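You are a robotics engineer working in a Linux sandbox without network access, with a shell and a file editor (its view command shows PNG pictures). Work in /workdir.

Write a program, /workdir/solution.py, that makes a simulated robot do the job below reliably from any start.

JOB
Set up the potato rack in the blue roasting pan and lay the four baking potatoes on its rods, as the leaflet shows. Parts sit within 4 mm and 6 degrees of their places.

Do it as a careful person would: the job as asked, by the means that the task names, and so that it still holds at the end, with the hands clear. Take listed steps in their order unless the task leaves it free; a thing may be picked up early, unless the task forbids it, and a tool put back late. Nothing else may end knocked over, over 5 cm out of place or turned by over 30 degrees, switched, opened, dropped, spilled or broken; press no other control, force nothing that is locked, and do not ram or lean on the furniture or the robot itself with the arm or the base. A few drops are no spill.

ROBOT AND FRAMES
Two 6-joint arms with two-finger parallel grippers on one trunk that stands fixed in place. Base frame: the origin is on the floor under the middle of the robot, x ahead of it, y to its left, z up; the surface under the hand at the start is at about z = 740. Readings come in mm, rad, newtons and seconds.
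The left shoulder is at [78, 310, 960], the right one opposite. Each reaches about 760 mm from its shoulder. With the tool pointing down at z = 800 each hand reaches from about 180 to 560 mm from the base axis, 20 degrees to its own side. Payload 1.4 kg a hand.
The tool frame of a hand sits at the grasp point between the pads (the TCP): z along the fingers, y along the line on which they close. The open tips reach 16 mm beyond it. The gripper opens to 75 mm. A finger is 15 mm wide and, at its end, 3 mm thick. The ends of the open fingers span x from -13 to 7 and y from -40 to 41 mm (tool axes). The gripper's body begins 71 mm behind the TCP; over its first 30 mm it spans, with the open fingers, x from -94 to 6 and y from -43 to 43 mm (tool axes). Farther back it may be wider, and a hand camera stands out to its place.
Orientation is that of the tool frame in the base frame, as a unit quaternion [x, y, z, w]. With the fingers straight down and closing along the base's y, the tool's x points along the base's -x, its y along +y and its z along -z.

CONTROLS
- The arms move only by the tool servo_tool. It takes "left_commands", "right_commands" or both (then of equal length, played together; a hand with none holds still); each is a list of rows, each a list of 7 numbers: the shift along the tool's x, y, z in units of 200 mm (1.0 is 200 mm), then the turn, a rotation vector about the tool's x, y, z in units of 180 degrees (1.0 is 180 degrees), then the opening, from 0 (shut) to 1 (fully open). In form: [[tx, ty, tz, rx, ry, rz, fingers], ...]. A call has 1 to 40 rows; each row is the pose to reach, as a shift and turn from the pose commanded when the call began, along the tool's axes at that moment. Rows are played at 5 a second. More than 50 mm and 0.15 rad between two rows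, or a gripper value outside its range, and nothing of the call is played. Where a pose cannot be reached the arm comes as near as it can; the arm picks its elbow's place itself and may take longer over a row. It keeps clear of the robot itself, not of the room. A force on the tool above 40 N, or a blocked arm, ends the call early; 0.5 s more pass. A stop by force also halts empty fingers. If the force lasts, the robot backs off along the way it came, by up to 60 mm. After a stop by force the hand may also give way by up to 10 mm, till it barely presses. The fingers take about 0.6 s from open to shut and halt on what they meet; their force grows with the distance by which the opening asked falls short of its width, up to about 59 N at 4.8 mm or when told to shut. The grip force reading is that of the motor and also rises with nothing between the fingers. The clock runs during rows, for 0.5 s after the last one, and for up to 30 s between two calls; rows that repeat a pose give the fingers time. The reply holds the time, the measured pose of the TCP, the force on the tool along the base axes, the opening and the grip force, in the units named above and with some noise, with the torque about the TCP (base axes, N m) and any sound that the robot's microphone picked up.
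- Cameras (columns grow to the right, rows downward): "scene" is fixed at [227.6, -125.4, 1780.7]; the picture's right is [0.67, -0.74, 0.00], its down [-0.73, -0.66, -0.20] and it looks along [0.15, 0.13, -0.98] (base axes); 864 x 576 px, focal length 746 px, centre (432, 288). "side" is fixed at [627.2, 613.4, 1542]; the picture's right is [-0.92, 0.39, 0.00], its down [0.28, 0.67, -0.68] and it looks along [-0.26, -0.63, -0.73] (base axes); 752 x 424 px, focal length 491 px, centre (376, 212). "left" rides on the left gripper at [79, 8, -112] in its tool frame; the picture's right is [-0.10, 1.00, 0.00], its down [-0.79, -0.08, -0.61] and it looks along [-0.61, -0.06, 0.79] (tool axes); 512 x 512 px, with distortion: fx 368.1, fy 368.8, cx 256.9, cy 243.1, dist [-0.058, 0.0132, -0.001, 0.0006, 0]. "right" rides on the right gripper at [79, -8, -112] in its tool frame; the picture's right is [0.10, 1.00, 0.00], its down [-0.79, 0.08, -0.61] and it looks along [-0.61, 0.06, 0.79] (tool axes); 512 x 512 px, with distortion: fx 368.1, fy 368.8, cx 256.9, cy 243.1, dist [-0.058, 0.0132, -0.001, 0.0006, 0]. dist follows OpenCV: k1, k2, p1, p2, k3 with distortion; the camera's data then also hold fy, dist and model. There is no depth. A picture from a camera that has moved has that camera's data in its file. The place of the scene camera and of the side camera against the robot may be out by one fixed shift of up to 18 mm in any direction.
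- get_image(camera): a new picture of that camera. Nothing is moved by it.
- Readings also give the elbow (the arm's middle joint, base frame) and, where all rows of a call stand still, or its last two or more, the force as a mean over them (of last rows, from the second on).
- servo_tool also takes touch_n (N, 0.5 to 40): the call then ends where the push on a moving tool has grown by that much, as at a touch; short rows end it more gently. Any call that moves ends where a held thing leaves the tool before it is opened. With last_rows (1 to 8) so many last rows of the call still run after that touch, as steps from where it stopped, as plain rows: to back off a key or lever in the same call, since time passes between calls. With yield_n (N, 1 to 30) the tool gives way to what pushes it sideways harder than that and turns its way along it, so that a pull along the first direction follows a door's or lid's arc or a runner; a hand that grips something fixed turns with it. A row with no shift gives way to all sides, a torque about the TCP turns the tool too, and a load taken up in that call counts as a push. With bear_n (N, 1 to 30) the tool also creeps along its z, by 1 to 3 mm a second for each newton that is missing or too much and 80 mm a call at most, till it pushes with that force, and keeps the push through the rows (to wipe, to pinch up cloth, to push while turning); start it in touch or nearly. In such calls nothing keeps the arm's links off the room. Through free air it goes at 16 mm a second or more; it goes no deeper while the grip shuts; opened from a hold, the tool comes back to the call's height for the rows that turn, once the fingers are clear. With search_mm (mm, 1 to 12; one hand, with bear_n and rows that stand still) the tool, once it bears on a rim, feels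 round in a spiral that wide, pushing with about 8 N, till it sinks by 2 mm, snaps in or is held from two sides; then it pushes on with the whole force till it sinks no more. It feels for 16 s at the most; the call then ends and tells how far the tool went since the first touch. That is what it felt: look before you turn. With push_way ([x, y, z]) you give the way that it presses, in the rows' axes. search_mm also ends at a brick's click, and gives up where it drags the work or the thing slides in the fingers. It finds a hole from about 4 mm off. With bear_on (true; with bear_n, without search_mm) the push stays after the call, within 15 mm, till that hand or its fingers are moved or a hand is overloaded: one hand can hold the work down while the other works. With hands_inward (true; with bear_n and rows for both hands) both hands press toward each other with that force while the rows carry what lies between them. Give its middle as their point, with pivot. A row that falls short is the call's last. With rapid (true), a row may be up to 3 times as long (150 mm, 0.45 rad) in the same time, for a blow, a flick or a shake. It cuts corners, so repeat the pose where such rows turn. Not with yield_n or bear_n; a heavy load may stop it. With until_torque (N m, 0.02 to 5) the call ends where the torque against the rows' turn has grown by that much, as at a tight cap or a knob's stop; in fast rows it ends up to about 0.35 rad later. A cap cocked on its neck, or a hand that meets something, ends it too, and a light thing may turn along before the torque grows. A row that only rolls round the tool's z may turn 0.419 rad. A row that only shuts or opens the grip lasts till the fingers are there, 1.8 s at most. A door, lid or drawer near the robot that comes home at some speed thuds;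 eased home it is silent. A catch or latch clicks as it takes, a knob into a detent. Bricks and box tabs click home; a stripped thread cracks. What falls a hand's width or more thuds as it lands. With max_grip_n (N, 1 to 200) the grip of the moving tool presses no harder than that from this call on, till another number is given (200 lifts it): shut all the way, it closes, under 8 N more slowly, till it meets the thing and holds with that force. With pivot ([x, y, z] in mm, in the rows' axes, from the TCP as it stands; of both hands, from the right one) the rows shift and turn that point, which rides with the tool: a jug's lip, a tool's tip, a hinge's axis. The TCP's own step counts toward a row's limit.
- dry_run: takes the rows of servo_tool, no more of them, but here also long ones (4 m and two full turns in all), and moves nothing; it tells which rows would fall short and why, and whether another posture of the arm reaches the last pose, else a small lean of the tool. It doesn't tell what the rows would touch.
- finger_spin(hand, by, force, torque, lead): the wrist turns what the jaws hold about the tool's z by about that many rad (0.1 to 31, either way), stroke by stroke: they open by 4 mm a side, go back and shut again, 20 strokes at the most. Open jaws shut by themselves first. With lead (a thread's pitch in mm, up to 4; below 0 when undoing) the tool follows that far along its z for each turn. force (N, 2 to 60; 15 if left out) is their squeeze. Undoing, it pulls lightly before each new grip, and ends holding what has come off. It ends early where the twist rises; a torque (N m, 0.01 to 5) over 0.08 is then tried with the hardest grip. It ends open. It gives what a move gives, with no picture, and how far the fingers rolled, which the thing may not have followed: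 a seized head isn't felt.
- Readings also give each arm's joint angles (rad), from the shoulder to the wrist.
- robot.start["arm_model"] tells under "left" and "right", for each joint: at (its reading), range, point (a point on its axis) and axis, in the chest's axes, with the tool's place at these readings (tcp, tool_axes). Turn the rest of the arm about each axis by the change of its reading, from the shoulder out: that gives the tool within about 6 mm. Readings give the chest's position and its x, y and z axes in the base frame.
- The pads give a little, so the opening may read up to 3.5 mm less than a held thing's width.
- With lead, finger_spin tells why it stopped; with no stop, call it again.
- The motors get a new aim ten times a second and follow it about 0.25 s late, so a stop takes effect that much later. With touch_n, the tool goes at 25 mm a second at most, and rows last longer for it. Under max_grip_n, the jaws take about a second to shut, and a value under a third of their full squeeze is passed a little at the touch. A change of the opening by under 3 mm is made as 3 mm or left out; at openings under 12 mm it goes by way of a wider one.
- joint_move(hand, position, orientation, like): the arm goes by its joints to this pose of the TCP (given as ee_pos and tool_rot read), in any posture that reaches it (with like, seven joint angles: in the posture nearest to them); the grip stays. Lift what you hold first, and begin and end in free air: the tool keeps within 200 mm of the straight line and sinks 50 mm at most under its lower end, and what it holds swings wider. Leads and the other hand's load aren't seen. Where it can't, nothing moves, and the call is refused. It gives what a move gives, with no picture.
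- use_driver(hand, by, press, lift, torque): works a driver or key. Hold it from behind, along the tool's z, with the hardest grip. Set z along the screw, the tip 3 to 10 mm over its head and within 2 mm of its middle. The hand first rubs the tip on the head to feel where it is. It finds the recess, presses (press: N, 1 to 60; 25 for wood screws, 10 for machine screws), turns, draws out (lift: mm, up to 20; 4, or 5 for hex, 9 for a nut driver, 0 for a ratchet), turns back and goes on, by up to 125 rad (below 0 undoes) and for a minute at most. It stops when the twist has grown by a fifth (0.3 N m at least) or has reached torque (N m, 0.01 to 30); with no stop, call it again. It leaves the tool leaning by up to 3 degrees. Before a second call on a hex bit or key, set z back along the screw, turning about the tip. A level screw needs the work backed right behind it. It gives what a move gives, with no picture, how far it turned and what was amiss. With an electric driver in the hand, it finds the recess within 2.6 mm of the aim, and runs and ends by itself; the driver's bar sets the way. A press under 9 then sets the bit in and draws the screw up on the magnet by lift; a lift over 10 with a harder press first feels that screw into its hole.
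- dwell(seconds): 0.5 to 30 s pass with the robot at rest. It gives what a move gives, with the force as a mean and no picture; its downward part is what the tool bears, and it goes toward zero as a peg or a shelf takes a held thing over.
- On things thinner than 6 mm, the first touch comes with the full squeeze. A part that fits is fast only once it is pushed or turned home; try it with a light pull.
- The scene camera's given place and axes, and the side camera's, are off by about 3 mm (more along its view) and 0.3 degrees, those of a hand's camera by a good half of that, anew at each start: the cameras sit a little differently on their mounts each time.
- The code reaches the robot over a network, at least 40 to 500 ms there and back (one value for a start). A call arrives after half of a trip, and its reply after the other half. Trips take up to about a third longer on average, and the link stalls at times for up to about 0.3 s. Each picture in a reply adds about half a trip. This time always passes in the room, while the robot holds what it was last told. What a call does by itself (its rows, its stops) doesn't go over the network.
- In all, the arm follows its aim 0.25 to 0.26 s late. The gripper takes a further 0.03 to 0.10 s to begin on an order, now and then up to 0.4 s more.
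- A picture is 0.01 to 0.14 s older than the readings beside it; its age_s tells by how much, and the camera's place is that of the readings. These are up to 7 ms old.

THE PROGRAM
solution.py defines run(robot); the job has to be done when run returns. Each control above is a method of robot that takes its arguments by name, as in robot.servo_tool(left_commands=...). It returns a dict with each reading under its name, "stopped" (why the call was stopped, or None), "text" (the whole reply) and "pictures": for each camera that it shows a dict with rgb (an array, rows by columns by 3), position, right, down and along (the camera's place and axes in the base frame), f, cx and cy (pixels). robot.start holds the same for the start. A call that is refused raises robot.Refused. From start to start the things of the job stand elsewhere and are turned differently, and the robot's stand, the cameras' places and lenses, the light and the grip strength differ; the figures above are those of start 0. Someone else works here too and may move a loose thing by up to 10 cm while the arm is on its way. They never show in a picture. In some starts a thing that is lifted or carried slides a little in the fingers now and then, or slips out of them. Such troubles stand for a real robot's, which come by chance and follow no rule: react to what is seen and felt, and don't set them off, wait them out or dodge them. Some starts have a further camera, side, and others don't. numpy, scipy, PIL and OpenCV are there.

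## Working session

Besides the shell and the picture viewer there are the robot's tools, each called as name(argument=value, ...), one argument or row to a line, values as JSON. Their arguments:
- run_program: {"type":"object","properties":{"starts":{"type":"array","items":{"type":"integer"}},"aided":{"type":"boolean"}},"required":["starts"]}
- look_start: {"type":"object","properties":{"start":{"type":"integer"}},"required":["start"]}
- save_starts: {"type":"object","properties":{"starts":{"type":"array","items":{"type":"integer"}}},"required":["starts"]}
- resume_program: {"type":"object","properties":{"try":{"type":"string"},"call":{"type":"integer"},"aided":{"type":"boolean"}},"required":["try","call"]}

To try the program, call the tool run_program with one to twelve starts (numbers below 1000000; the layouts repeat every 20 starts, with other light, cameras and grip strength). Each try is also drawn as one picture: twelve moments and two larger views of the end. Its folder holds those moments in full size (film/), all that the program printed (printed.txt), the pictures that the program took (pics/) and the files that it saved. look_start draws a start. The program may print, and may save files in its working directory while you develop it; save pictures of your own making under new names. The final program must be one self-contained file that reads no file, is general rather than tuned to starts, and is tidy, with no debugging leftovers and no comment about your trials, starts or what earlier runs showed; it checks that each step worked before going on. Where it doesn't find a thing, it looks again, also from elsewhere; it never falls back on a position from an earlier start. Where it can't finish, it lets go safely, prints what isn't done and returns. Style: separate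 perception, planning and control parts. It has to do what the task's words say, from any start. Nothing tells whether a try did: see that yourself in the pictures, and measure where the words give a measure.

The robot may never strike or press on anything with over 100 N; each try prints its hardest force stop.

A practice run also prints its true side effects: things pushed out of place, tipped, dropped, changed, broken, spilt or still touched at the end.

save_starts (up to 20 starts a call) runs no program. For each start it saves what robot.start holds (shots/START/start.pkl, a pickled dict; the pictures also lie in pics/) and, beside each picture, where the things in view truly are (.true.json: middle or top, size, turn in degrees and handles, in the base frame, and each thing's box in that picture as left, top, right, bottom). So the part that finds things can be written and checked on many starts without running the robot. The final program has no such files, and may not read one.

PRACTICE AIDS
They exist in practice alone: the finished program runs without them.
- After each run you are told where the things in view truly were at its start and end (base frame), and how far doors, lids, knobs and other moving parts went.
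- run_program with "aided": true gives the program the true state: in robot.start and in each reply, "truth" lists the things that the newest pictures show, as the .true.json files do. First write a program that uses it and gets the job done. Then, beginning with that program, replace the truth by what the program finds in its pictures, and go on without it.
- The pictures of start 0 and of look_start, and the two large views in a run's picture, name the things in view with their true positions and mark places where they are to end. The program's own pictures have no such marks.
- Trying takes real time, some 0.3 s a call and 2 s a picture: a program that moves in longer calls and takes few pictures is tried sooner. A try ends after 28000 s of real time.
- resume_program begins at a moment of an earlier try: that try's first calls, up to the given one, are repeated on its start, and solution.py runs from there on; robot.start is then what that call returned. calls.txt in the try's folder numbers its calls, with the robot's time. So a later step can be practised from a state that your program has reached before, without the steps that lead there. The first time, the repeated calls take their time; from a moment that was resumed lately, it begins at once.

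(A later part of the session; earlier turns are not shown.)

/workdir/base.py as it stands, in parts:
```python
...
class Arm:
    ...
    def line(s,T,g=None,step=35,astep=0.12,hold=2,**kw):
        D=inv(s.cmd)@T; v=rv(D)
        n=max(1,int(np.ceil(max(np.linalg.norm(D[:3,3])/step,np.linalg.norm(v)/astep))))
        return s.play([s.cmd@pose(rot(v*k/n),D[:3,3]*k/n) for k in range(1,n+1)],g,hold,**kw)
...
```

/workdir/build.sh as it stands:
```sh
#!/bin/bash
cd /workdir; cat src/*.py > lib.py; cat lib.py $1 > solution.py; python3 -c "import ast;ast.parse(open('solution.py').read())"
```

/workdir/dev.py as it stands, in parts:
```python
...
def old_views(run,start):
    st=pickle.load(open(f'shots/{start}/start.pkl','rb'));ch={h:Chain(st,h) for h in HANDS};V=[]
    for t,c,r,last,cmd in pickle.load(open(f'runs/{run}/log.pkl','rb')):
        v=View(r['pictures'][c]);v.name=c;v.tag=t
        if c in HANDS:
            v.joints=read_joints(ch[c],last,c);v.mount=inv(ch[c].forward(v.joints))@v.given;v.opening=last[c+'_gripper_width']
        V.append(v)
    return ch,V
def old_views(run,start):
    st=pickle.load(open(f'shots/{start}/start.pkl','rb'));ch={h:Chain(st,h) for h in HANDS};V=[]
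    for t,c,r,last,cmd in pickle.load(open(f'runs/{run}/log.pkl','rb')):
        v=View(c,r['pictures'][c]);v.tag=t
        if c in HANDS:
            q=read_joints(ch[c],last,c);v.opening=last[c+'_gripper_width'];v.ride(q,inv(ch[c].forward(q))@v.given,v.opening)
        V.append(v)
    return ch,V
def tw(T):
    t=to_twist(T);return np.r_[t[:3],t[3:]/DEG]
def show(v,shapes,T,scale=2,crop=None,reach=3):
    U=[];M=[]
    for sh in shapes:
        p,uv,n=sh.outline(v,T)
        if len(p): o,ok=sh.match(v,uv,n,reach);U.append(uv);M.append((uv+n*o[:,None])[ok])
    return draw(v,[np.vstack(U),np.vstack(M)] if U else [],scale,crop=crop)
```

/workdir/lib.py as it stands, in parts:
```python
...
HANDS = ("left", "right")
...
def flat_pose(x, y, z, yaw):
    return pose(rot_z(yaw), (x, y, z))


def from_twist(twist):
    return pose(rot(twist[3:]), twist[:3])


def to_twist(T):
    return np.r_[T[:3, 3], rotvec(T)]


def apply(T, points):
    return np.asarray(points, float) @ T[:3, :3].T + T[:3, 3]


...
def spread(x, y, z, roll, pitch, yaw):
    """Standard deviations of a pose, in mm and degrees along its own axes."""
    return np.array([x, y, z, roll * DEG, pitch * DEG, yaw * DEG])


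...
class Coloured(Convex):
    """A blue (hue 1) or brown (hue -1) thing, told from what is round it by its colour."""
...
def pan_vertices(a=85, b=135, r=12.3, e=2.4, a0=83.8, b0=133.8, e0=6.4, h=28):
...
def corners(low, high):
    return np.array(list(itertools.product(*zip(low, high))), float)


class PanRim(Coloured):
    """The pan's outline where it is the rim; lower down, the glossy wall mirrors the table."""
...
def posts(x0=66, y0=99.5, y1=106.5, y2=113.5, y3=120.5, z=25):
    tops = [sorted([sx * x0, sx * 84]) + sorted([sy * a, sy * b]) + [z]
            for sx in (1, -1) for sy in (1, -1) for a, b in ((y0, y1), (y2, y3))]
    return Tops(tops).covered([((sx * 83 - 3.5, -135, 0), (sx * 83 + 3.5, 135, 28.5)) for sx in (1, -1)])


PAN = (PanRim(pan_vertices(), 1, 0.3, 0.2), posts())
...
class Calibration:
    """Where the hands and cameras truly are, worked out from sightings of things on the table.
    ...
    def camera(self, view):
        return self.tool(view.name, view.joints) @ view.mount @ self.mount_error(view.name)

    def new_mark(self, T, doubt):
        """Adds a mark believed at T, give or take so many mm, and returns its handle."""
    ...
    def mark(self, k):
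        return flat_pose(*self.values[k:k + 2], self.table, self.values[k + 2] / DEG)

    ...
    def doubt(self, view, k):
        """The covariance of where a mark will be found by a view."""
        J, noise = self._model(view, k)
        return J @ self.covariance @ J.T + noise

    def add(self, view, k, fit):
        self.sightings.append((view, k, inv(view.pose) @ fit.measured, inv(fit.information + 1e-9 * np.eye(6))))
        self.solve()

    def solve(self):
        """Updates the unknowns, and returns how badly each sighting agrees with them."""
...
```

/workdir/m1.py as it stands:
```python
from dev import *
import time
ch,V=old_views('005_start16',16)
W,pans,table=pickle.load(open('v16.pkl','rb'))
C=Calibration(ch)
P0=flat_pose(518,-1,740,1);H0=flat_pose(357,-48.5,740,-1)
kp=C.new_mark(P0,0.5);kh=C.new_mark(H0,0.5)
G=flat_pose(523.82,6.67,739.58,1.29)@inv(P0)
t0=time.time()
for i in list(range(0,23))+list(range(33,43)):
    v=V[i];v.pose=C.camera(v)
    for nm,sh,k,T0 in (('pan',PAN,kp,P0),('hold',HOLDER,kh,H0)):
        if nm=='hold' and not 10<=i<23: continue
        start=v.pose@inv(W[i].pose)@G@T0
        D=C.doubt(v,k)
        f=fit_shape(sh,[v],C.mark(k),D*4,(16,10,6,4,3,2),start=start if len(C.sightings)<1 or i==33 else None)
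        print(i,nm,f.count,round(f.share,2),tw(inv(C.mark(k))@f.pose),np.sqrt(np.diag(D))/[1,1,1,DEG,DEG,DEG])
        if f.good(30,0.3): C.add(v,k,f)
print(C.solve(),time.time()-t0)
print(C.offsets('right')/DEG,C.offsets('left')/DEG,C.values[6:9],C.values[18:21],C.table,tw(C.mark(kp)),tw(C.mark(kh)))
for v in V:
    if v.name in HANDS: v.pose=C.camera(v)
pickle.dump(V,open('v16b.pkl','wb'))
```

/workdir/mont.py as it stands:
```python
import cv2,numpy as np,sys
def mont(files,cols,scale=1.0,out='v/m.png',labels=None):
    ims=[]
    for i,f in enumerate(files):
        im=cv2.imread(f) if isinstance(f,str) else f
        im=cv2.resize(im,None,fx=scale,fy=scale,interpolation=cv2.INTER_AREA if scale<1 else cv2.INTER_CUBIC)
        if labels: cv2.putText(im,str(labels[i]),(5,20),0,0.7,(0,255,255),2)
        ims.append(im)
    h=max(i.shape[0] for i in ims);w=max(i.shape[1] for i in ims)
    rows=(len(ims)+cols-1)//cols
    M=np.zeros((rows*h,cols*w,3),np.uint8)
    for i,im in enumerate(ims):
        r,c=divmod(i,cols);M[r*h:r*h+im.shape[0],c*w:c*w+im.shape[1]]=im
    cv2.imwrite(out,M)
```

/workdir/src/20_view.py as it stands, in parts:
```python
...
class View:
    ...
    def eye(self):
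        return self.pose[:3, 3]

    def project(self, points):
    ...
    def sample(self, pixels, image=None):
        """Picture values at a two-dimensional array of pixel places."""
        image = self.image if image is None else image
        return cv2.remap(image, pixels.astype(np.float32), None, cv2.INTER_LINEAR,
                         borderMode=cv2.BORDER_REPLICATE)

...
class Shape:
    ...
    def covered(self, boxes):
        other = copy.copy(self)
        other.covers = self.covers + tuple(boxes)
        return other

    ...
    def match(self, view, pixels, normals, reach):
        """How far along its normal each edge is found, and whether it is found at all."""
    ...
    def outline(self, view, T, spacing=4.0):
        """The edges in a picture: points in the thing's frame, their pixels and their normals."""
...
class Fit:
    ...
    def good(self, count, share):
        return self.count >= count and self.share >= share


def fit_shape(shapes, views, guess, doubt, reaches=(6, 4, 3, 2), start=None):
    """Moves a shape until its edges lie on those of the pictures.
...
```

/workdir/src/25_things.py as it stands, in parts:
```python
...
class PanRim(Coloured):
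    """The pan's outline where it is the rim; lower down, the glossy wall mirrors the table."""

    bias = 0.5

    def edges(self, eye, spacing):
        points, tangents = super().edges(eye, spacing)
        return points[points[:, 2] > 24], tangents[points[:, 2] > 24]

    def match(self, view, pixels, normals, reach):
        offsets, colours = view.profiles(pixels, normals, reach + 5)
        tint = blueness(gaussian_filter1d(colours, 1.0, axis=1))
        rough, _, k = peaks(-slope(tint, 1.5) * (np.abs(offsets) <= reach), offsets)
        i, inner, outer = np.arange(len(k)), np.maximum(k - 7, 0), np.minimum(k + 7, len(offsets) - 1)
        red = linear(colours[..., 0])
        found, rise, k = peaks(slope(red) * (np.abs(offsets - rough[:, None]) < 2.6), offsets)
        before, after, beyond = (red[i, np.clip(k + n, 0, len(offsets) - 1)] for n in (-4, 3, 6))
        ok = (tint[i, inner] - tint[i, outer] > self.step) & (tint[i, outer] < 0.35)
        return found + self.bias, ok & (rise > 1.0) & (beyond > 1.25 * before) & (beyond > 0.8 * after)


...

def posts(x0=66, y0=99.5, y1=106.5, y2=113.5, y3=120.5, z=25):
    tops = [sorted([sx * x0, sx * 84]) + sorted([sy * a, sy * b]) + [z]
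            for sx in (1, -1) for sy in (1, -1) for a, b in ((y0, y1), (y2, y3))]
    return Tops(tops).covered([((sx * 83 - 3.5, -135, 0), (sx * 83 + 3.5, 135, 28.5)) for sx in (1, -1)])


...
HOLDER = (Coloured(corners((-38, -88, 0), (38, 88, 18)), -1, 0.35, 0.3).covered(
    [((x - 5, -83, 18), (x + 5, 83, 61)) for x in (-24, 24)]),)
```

View /workdir/v/a.png

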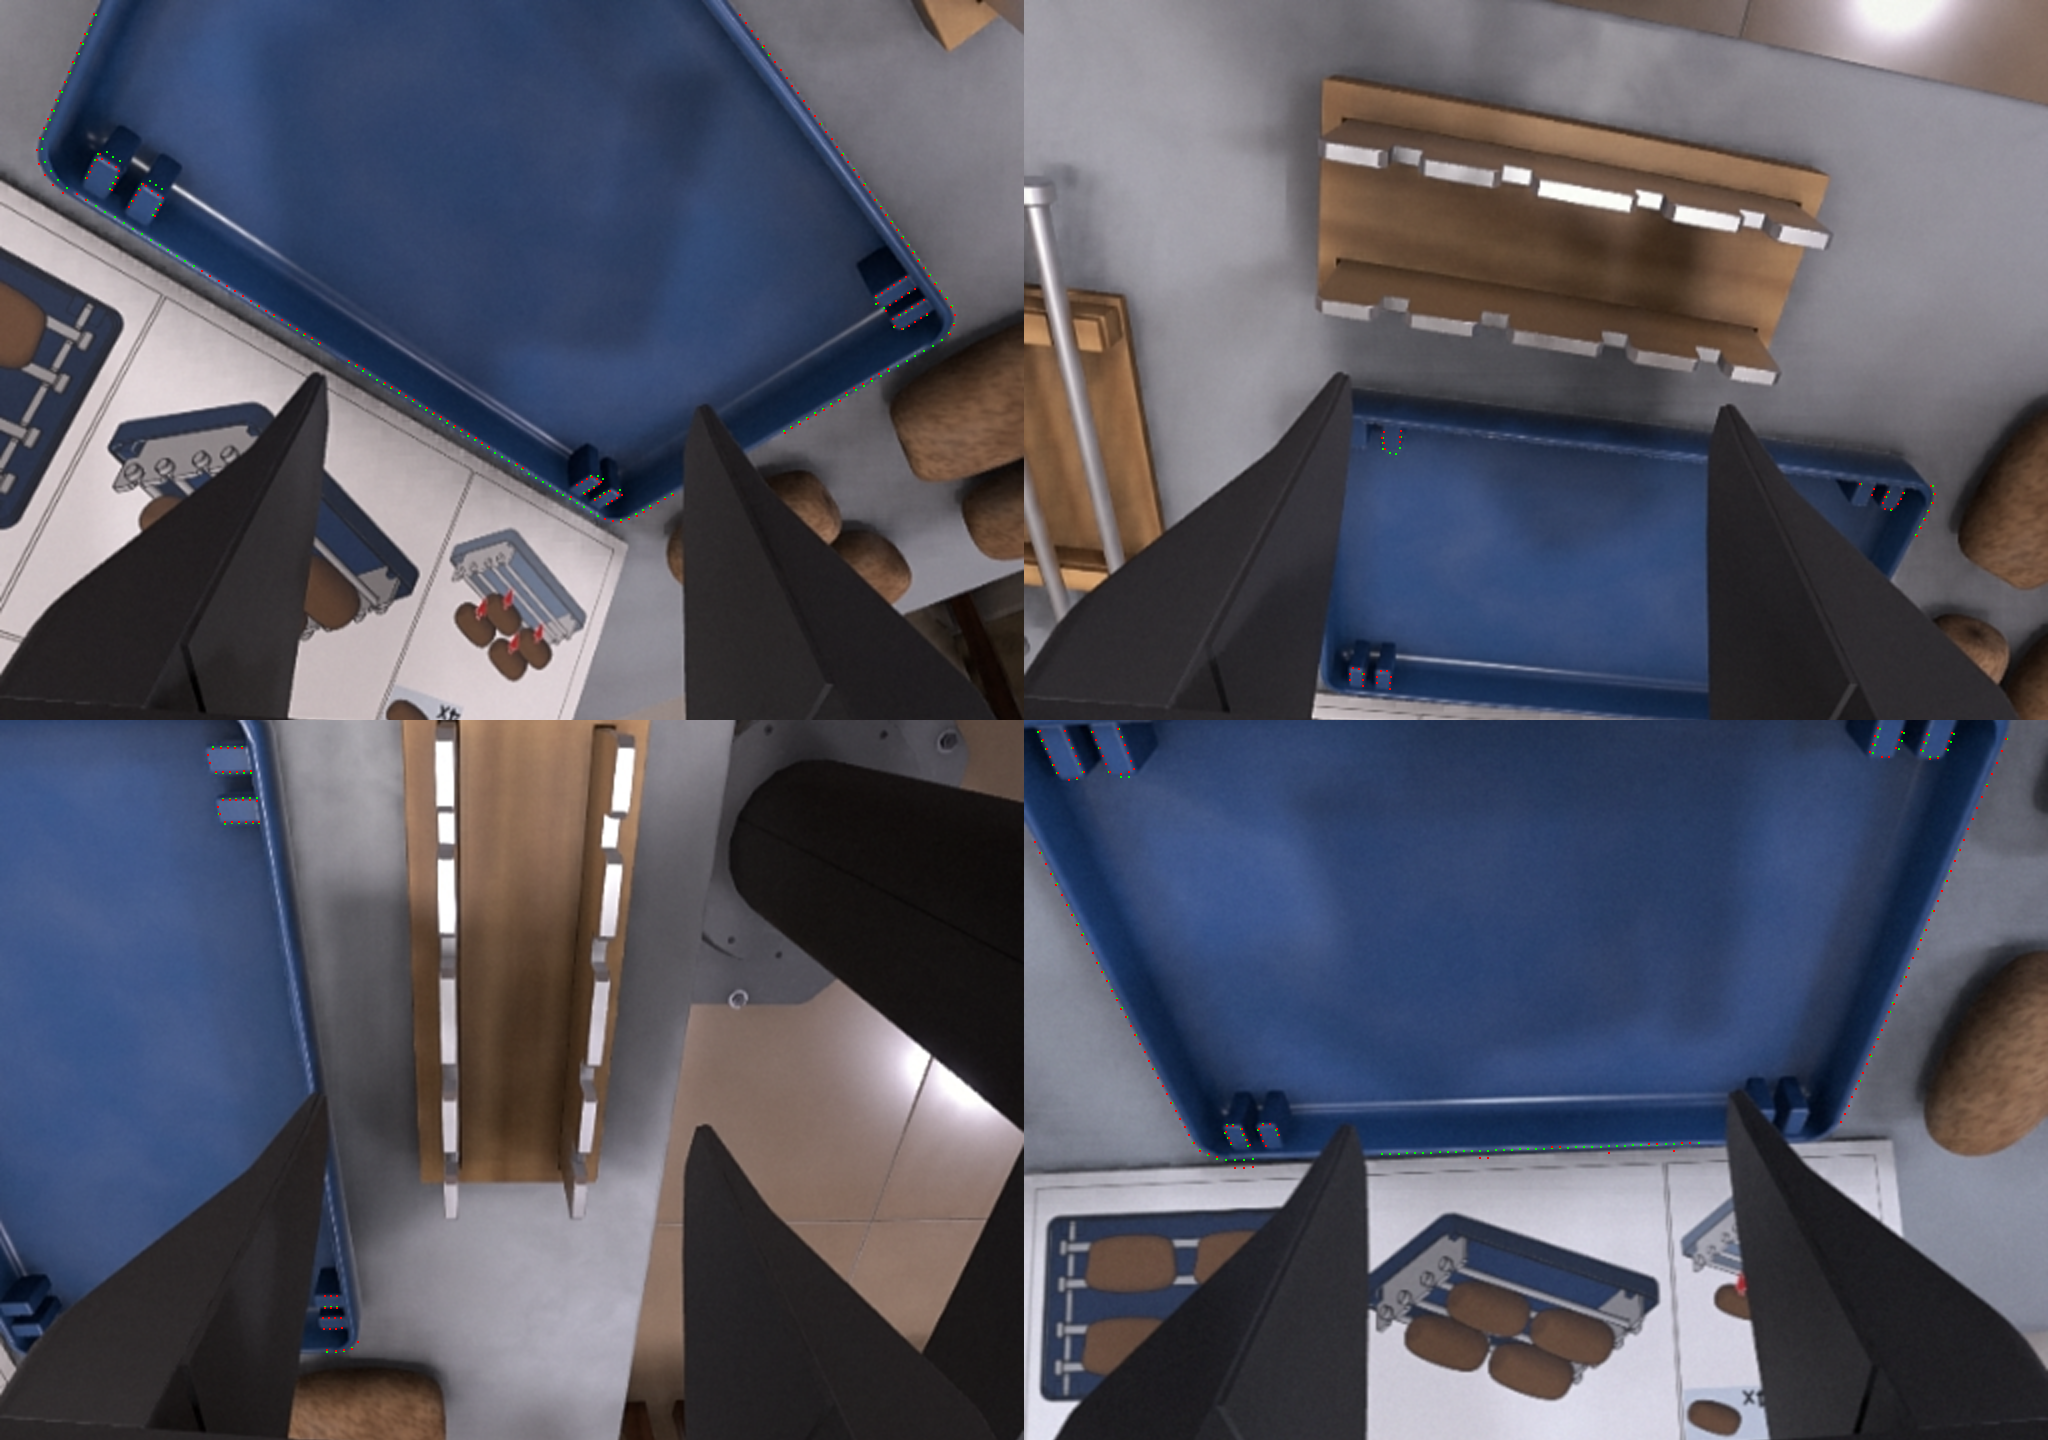

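```bash
cd /workdir; cat > m4.py <<'E'
from dev import *
from scipy.spatial import cKDTree
V=pickle.load(open('v16b.pkl','rb'))
P0=flat_pose(516.8,-1.8,740.6,0.73)
data=[(V[i],P0) for i in list(range(0,20))+list(range(33,43))]
ch,W=old_views('003_start3',3)
import json
t=[x for x in json.load(open('shots/3/pics/000_scene.true.json'))['things'] if x['name']=='roasting pan'][0]
P3=flat_pose(*t['centre'][:2],740,t['yaw']+90)
C=Calibration(ch);k=C.new_mark(P3,0.5)
for v in W:
    if v.name not in HANDS: continue
    v.pose=C.camera(v);f=fit_shape(PAN[:1],[v],C.mark(k),C.doubt(v,k)*4,(50,35,24,16,10,6,4))
    f=fit_shape(PAN,[v],C.mark(k),C.doubt(v,k)*4,(5,4,3,2),start=f.pose)
    if f.good(40,0.5): C.add(v,k,f)
    else: print('bad',f.count,f.share)
print(C.solve())
for v in W:
    if v.name in HANDS: v.pose=C.camera(v);data.append((v,C.mark(k)))
names='e bias x0 y0 y1 y2 y3 z r'.split()
x=np.array([2.4,0.5,66,99.5,106.5,113.5,120.5,25,12.3])
def mk(x):
    r=PanRim(pan_vertices(e=x[0],r=x[8]),1,0.3,0.2);r.bias=x[1];return (r,posts(*x[2:8]))
def dist(sh,v,T,m):
    p,uv,n=sh.outline(v,T,0.5);_,j=cKDTree(uv).query(m);return ((uv[j]-m)*n[j]).sum(1)
for it in range(3):
    A=np.diag(1/np.array([1,.5,2,2,2,2,2,2,2])**2);b=np.zeros(len(x));S=mk(x);alt=[mk(x+0.2*np.eye(len(x))[j]) for j in range(len(x))];rs=[[],[]]
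    for v,T0 in data:
        sg=spread(3,3,3,.4,.4,.4)
        f=fit_shape(S,[v],T0,sg,(8,5,3,2,2));T=f.pose
        R=[];J=[]
        for s,sh in enumerate(S):
            p,uv,n=sh.outline(v,T)
            if len(p)<3: continue
            o,ok=sh.match(v,uv,n,2);ok&=abs(o)<1.5
            if ok.sum()<3: continue
            p,uv,n,o=p[ok],uv[ok],n[ok],o[ok]
            Jp=np.array([((v.project(apply(T@from_twist(d),p))-uv)*n).sum(1)/d.sum() for d in np.diag([.01]*3+[1e-4]*3)]).T
            d0=dist(sh,v,T,uv)
            Jg=np.array([np.clip((dist(a[s],v,T,uv)-d0)/0.2,-4,4) for a in alt]).T
            Jg[:,1]=-1.0*(s==0)
            R.append(-o);J.append(np.c_[Jp,Jg]);rs[s].append(o)
        if not R: continue
        R=np.concatenate(R);J=np.vstack(J);w=1/(1+(R/0.4)**2)
        H=J.T@(J*w[:,None]);g=J.T@(w*R);H[:6,:6]+=np.diag(sg**-2.);g[:6]+=to_twist(inv(T0)@T)/sg**2
        K=H[6:,:6]@inv(H[:6,:6]);A+=H[6:,6:]-K@H[:6,6:];b+=g[6:]-K@g[:6]
    x=x-np.linalg.solve(A,b);print(dict(zip(names,x.round(2))),np.sqrt(np.diag(inv(A))),[np.concatenate(r).std().round(2) for r in rs])
E
python3 m4.py
```

```text
bad 19 0.16666666666666666
bad 40 0.4
[2.79 1.7  1.55 1.39 2.34 1.87 0.65 1.8  2.18 0.82 1.41 4.41 1.1  1.41 2.17 3.35 1.11 2.27 0.83 1.69 2.04 2.57 1.19 1.79 2.6  1.47 4.39 3.79 1.1  1.51 1.53 1.19 2.38
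 1.18 1.29 2.18 7.82 4.19 1.33 1.62 1.68 1.09]
{'e': np.float64(2.46), 'bias': np.float64(0.33), 'x0': np.float64(66.41), 'y0': np.float64(99.32), 'y1': np.float64(106.38), 'y2': np.float64(113.3), 'y3': np.float64(120.35), 'z': np.float64(24.52), 'r': np.float64(12.4)} [0.32 0.12 0.09 0.07 0.07 0.07 0.07 0.18 0.21] [np.float64(0.4), np.float64(0.53)]
{'e': np.float64(2.48), 'bias': np.float64(0.12), 'x0': np.float64(66.7), 'y0': np.float64(99.31), 'y1': np.float64(106.4), 'y2': np.float64(113.3), 'y3': np.float64(120.37), 'z': np.float64(24.39), 'r': np.float64(12.37)} [0.29 0.11 0.08 0.06 0.06 0.07 0.07 0.16 0.19] [np.float64(0.35), np.float64(0.39)]
{'e': np.float64(2.53), 'bias': np.float64(0.07), 'x0': np.float64(66.81), 'y0': np.float64(99.3), 'y1': np.float64(106.41), 'y2': np.float64(113.3), 'y3': np.float64(120.37), 'z': np.float64(24.31), 'r': np.float64(12.38)} [0.28 0.11 0.08 0.06 0.06 0.07 0.07 0.16 0.19] [np.float64(0.33), np.float64(0.35)]
```

```bash
cd /workdir; python3 - <<'E'
p='/workdir/src/25_things.py';s=open(p).read()
s=s.replace('''    bias = 0.5

''','').replace("found + self.bias,","found,").replace("e=2.4,","e=2.5,").replace("x0=66, y0=99.5, y1=106.5, y2=113.5, y3=120.5, z=25","x0=66.9, y0=99.4, y1=106.45, y2=113.4, y3=120.45, z=24.3")
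open(p,'w').write(s)
E
./build.sh; sed -i "s/f=fit_shape(sh,\[v\],C.mark(k),D\*4,(16,10,6,4,3,2)/f=fit_shape(sh,[v],C.mark(k),D*2,(12,8,5,3,2)/" m1.py; python3 m1.py | tail -32; cat > m5.py <<'E'
from dev import *
V=pickle.load(open('v16b.pkl','rb'))
H0=flat_pose(357.0,-48,740.6,-1.1)
ims=[]
for i in (20,21,22):
    v=V[i];f=fit_shape(HOLDER,[v],H0,spread(3,3,3,.4,.4,.4),(10,6,4,3,2,2));print(tw(inv(H0)@f.pose))
    s=9
    y,z=np.meshgrid(np.arange(-88,88,1/s),np.arange(64,14,-1/s))
    im=v.sample(v.project(apply(f.pose,np.stack([np.full(y.shape,-26.5),y,z],-1))))
    im=np.clip(255*(im/255)**0.7,0,255).astype(np.uint8)[:,:,::-1].copy()
    for yy in (-80,-60,-50,-26,-16,16,26,50,60,80): cv2.line(im,(int((yy+88)*s),0),(int((yy+88)*s),30),(0,255,0),1);cv2.line(im,(int((yy+88)*s),200),(int((yy+88)*s),230),(0,255,0),1)
    for zz in (58,55,50,46,44,18):
        for x0 in range(0,1600,60): cv2.line(im,(x0,int((64-zz)*s)),(x0+8,int((64-zz)*s)),(0,255,0),1)
    ims.append(im)
mont(ims,1,1,'v/a.png')
E
python3 m5.py
```

```text
13 hold 77 1.0 [-2.63  1.76 -2.08 -0.05  0.24  0.38] [2.12 1.98 1.59 0.3  0.33 0.33]
14 pan 82 0.93 [-0.47  4.4   1.44  0.14 -0.16  0.21] [2.31 2.46 2.46 0.3  0.34 0.31]
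14 hold 65 0.94 [ 0.89  3.86  0.52  0.33 -0.25  0.27] [2.24 2.1  1.66 0.3  0.33 0.33]
15 pan 77 0.82 [ 2.3   2.4   3.41  0.06 -0.17 -0.14] [2.48 2.58 2.88 0.29 0.34 0.31]
15 hold 79 0.94 [ 0.88  2.39  2.23  0.24 -0.17  0.05] [2.37 2.13 2.01 0.29 0.34 0.32]
16 pan 60 0.73 [-0.2   4.4   1.64  0.05 -0.16  0.27] [2.36 2.48 2.72 0.29 0.34 0.31]
16 hold 79 0.94 [-1.16  3.28  0.98  0.18 -0.01  0.19] [2.25 2.04 1.84 0.29 0.33 0.32]
17 pan 54 0.87 [-0.07  2.11  1.57  0.2  -0.26 -0.11] [2.47 2.51 2.65 0.3  0.36 0.31]
17 hold 55 0.98 [-0.46  1.35  1.01  0.17  0.01 -0.01] [2.37 2.07 1.76 0.3  0.36 0.31]
18 pan 41 0.93 [-3.56  1.89 -2.14  0.04  0.37  0.12] [2.27 2.61 2.37 0.32 0.33 0.31]
18 hold 108 0.95 [-3.34  2.15 -2.78  0.07  0.4   0.21] [2.2  2.25 1.62 0.32 0.33 0.31]
19 pan 0 0.0 [-0. -0.  0.  0.  0. -0.] [2.26 2.58 2.43 0.33 0.34 0.31]
19 hold 55 0.95 [-1.41  1.12 -0.41  0.15  0.17 -0.19] [2.18 2.21 1.63 0.33 0.34 0.31]
20 pan 44 0.61 [ 0.82  1.58  3.48  0.25 -0.28  0.02] [1.98 2.85 2.73 0.39 0.27 0.29]
20 hold 87 0.97 [-2.43  2.3   3.33  0.41 -0.1   0.32] [1.85 2.49 1.94 0.39 0.27 0.3 ]
21 pan 47 0.84 [ 1.39  0.23  2.88  0.18 -0.29 -0.13] [1.96 2.78 2.74 0.37 0.28 0.3 ]
21 hold 88 0.98 [ 0.55  1.4   2.66  0.31 -0.19  0.05] [1.82 2.4  1.94 0.37 0.27 0.3 ]
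22 pan 51 0.96 [ 1.28  0.21  2.18  0.09 -0.23 -0.07] [2.02 2.7  2.74 0.35 0.29 0.3 ]
22 hold 89 0.98 [ 0.88  1.03  1.86  0.27 -0.15 -0.02] [1.88 2.31 1.92 0.35 0.28 0.31]
33 pan 136 0.75 [ 1.39 -2.73  3.71 -1.09  0.    0.33] [20.68 22.01 21.43  2.65  3.05  2.84]
34 pan 136 0.74 [ 0.93 -0.27  1.2   0.01 -0.16 -0.05] [3.16 3.38 3.16 0.44 0.46 0.42]
35 pan 143 0.91 [ 2.17  1.24  0.66  0.02 -0.09  0.25] [2.84 2.92 2.8  0.37 0.4  0.37]
36 pan 118 0.74 [-0.93  0.76 -0.46  0.03  0.23  0.06] [2.8  2.81 2.64 0.35 0.39 0.35]
37 pan 124 0.73 [-0.24  0.14 -0.5   0.12  0.15 -0.04] [2.6  2.63 2.51 0.34 0.38 0.34]
38 pan 128 0.75 [ 2.7  -0.19  0.55  0.02 -0.19  0.07] [2.63 2.54 2.48 0.33 0.38 0.33]
39 pan 187 0.87 [-0.46 -2.56 -0.74 -0.1  -0.06 -0.25] [2.43 2.52 2.37 0.32 0.37 0.33]
40 pan 153 0.73 [-0.06 -1.4   0.93 -0.09 -0.14 -0.06] [2.34 2.37 2.36 0.31 0.37 0.32]
41 pan 188 0.92 [ 1.02  0.67 -0.3  -0.12 -0.06  0.14] [2.53 2.49 2.36 0.3  0.37 0.32]
42 pan 179 0.98 [-0.39 -0.52 -0.71 -0.09 -0.02  0.05] [2.42 2.39 2.34 0.3  0.37 0.32]
[1.54 1.52 1.09 1.27 1.74 1.95 1.59 2.68 1.67 1.79 1.17 0.94 1.06 0.92 1.5  1.37 1.51 1.71 1.27 1.51 2.04 0.87 2.33 1.59 1.68 0.38 1.76 2.46 1.72 0.97 2.39 1.08 1.43
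 0.94 1.23 0.54 0.53 0.75 1.04 0.87 1.18 1.08 0.69 0.84 0.9 ] 2.2908518314361572
[-1.44  0.76 -0.62  1.72 -1.59 -1.59] [ 0.29 -0.05  1.07 -0.38  0.8  -0.2 ] [-0.98  0.23 -0.29] [ 0.5   0.03 -0.4 ] 739.4448829363855 [517.05  -1.78 739.44   0.     0.     0.76] [356.31 -48.04 739.44   0.     0.    -1.06]
[-2.28  2.47  1.32  0.11  0.03  0.02]
[-0.3   1.37  1.09  0.18  0.04 -0.03]
[ 0.02  0.94  0.62  0.19  0.03 -0.05]
```

View /workdir/v/a.png

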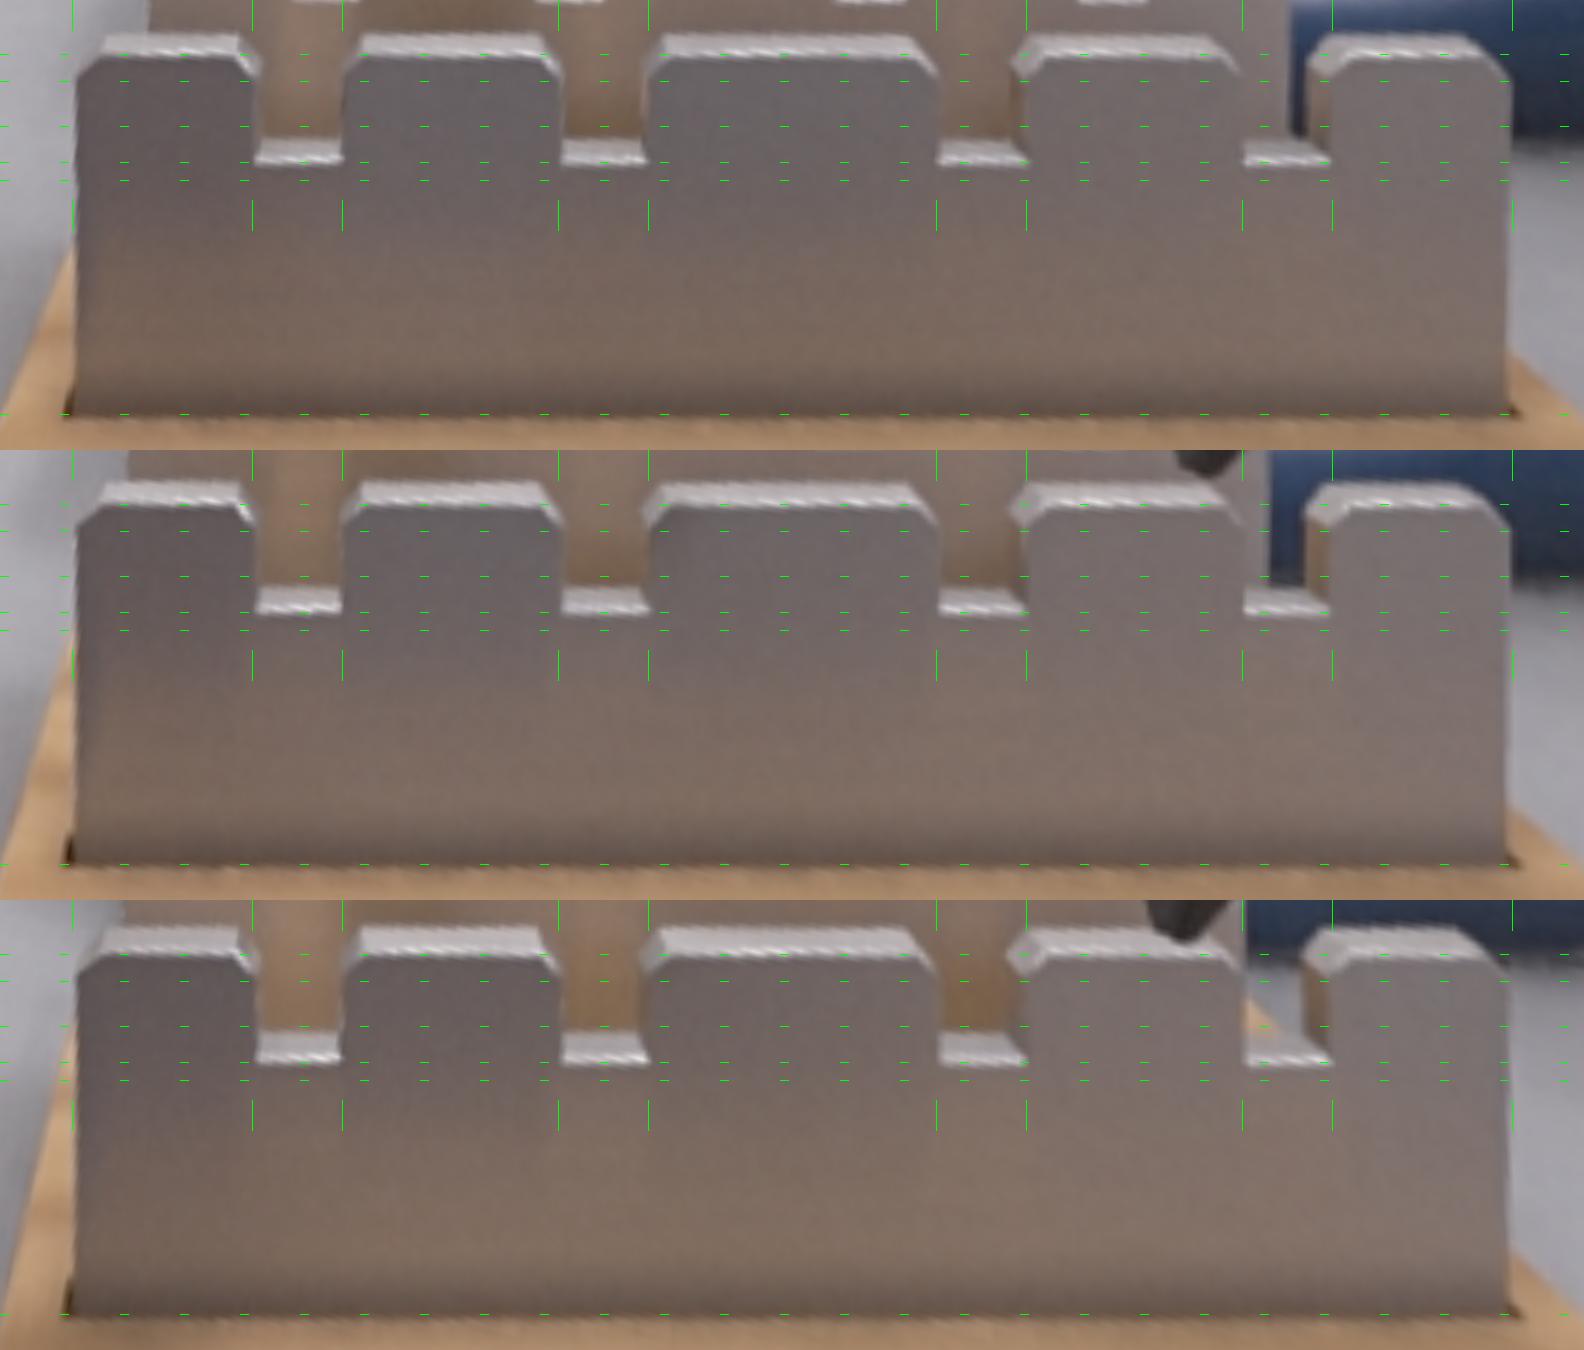

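```bash
cd /workdir; cat > m6.py <<'E'
from dev import *
V=pickle.load(open('v16b.pkl','rb'))
R0=flat_pose(485,-283,739.5,1)
def mk(a=75,b=66,h=6,c=75,d=66,H=22):
    return (Coloured(np.vstack([corners((-a,-b,0),(a,b,h)),corners((-c,-d,h),(c,d,H))]),-1,.35,.3).covered([((-125,y-6,16),(125,y+6,28)) for y in (-49.5,-16.5,16.5,49.5)]),)
ims=[]
for i in (24,27,28,31):
    v=V[i];S=(mk(c=50,d=50,H=7)[0],)
    f=fit_shape(S,[v],R0,spread(4,4,3,.4,.4,1),(12,8,4,3,2));print(tw(inv(R0)@f.pose),f.count,f.share)
    ims.append(show(v,S,f.pose,2,crop=(0,0,512,260)))
mont(ims,2,1,'v/a.png')
mont([V[i].rgb[:260,:,::-1].copy() for i in range(43,67)],4,.9,'v/b.png',list(range(43,67)))
E
python3 m6.py
```

```text
[-4.05 -2.39 13.68  0.13 -0.66  0.1 ] 60 0.8955223880597015
[-4.42 -5.76 11.67 -0.19 -0.53  0.01] 70 0.958904109589041
[-1.27 -5.11 -1.04  0.1  -0.07  0.08] 55 0.7051282051282052
[-3.67  0.2   5.24 -0.18  0.02  0.27] 35 0.7446808510638298
```

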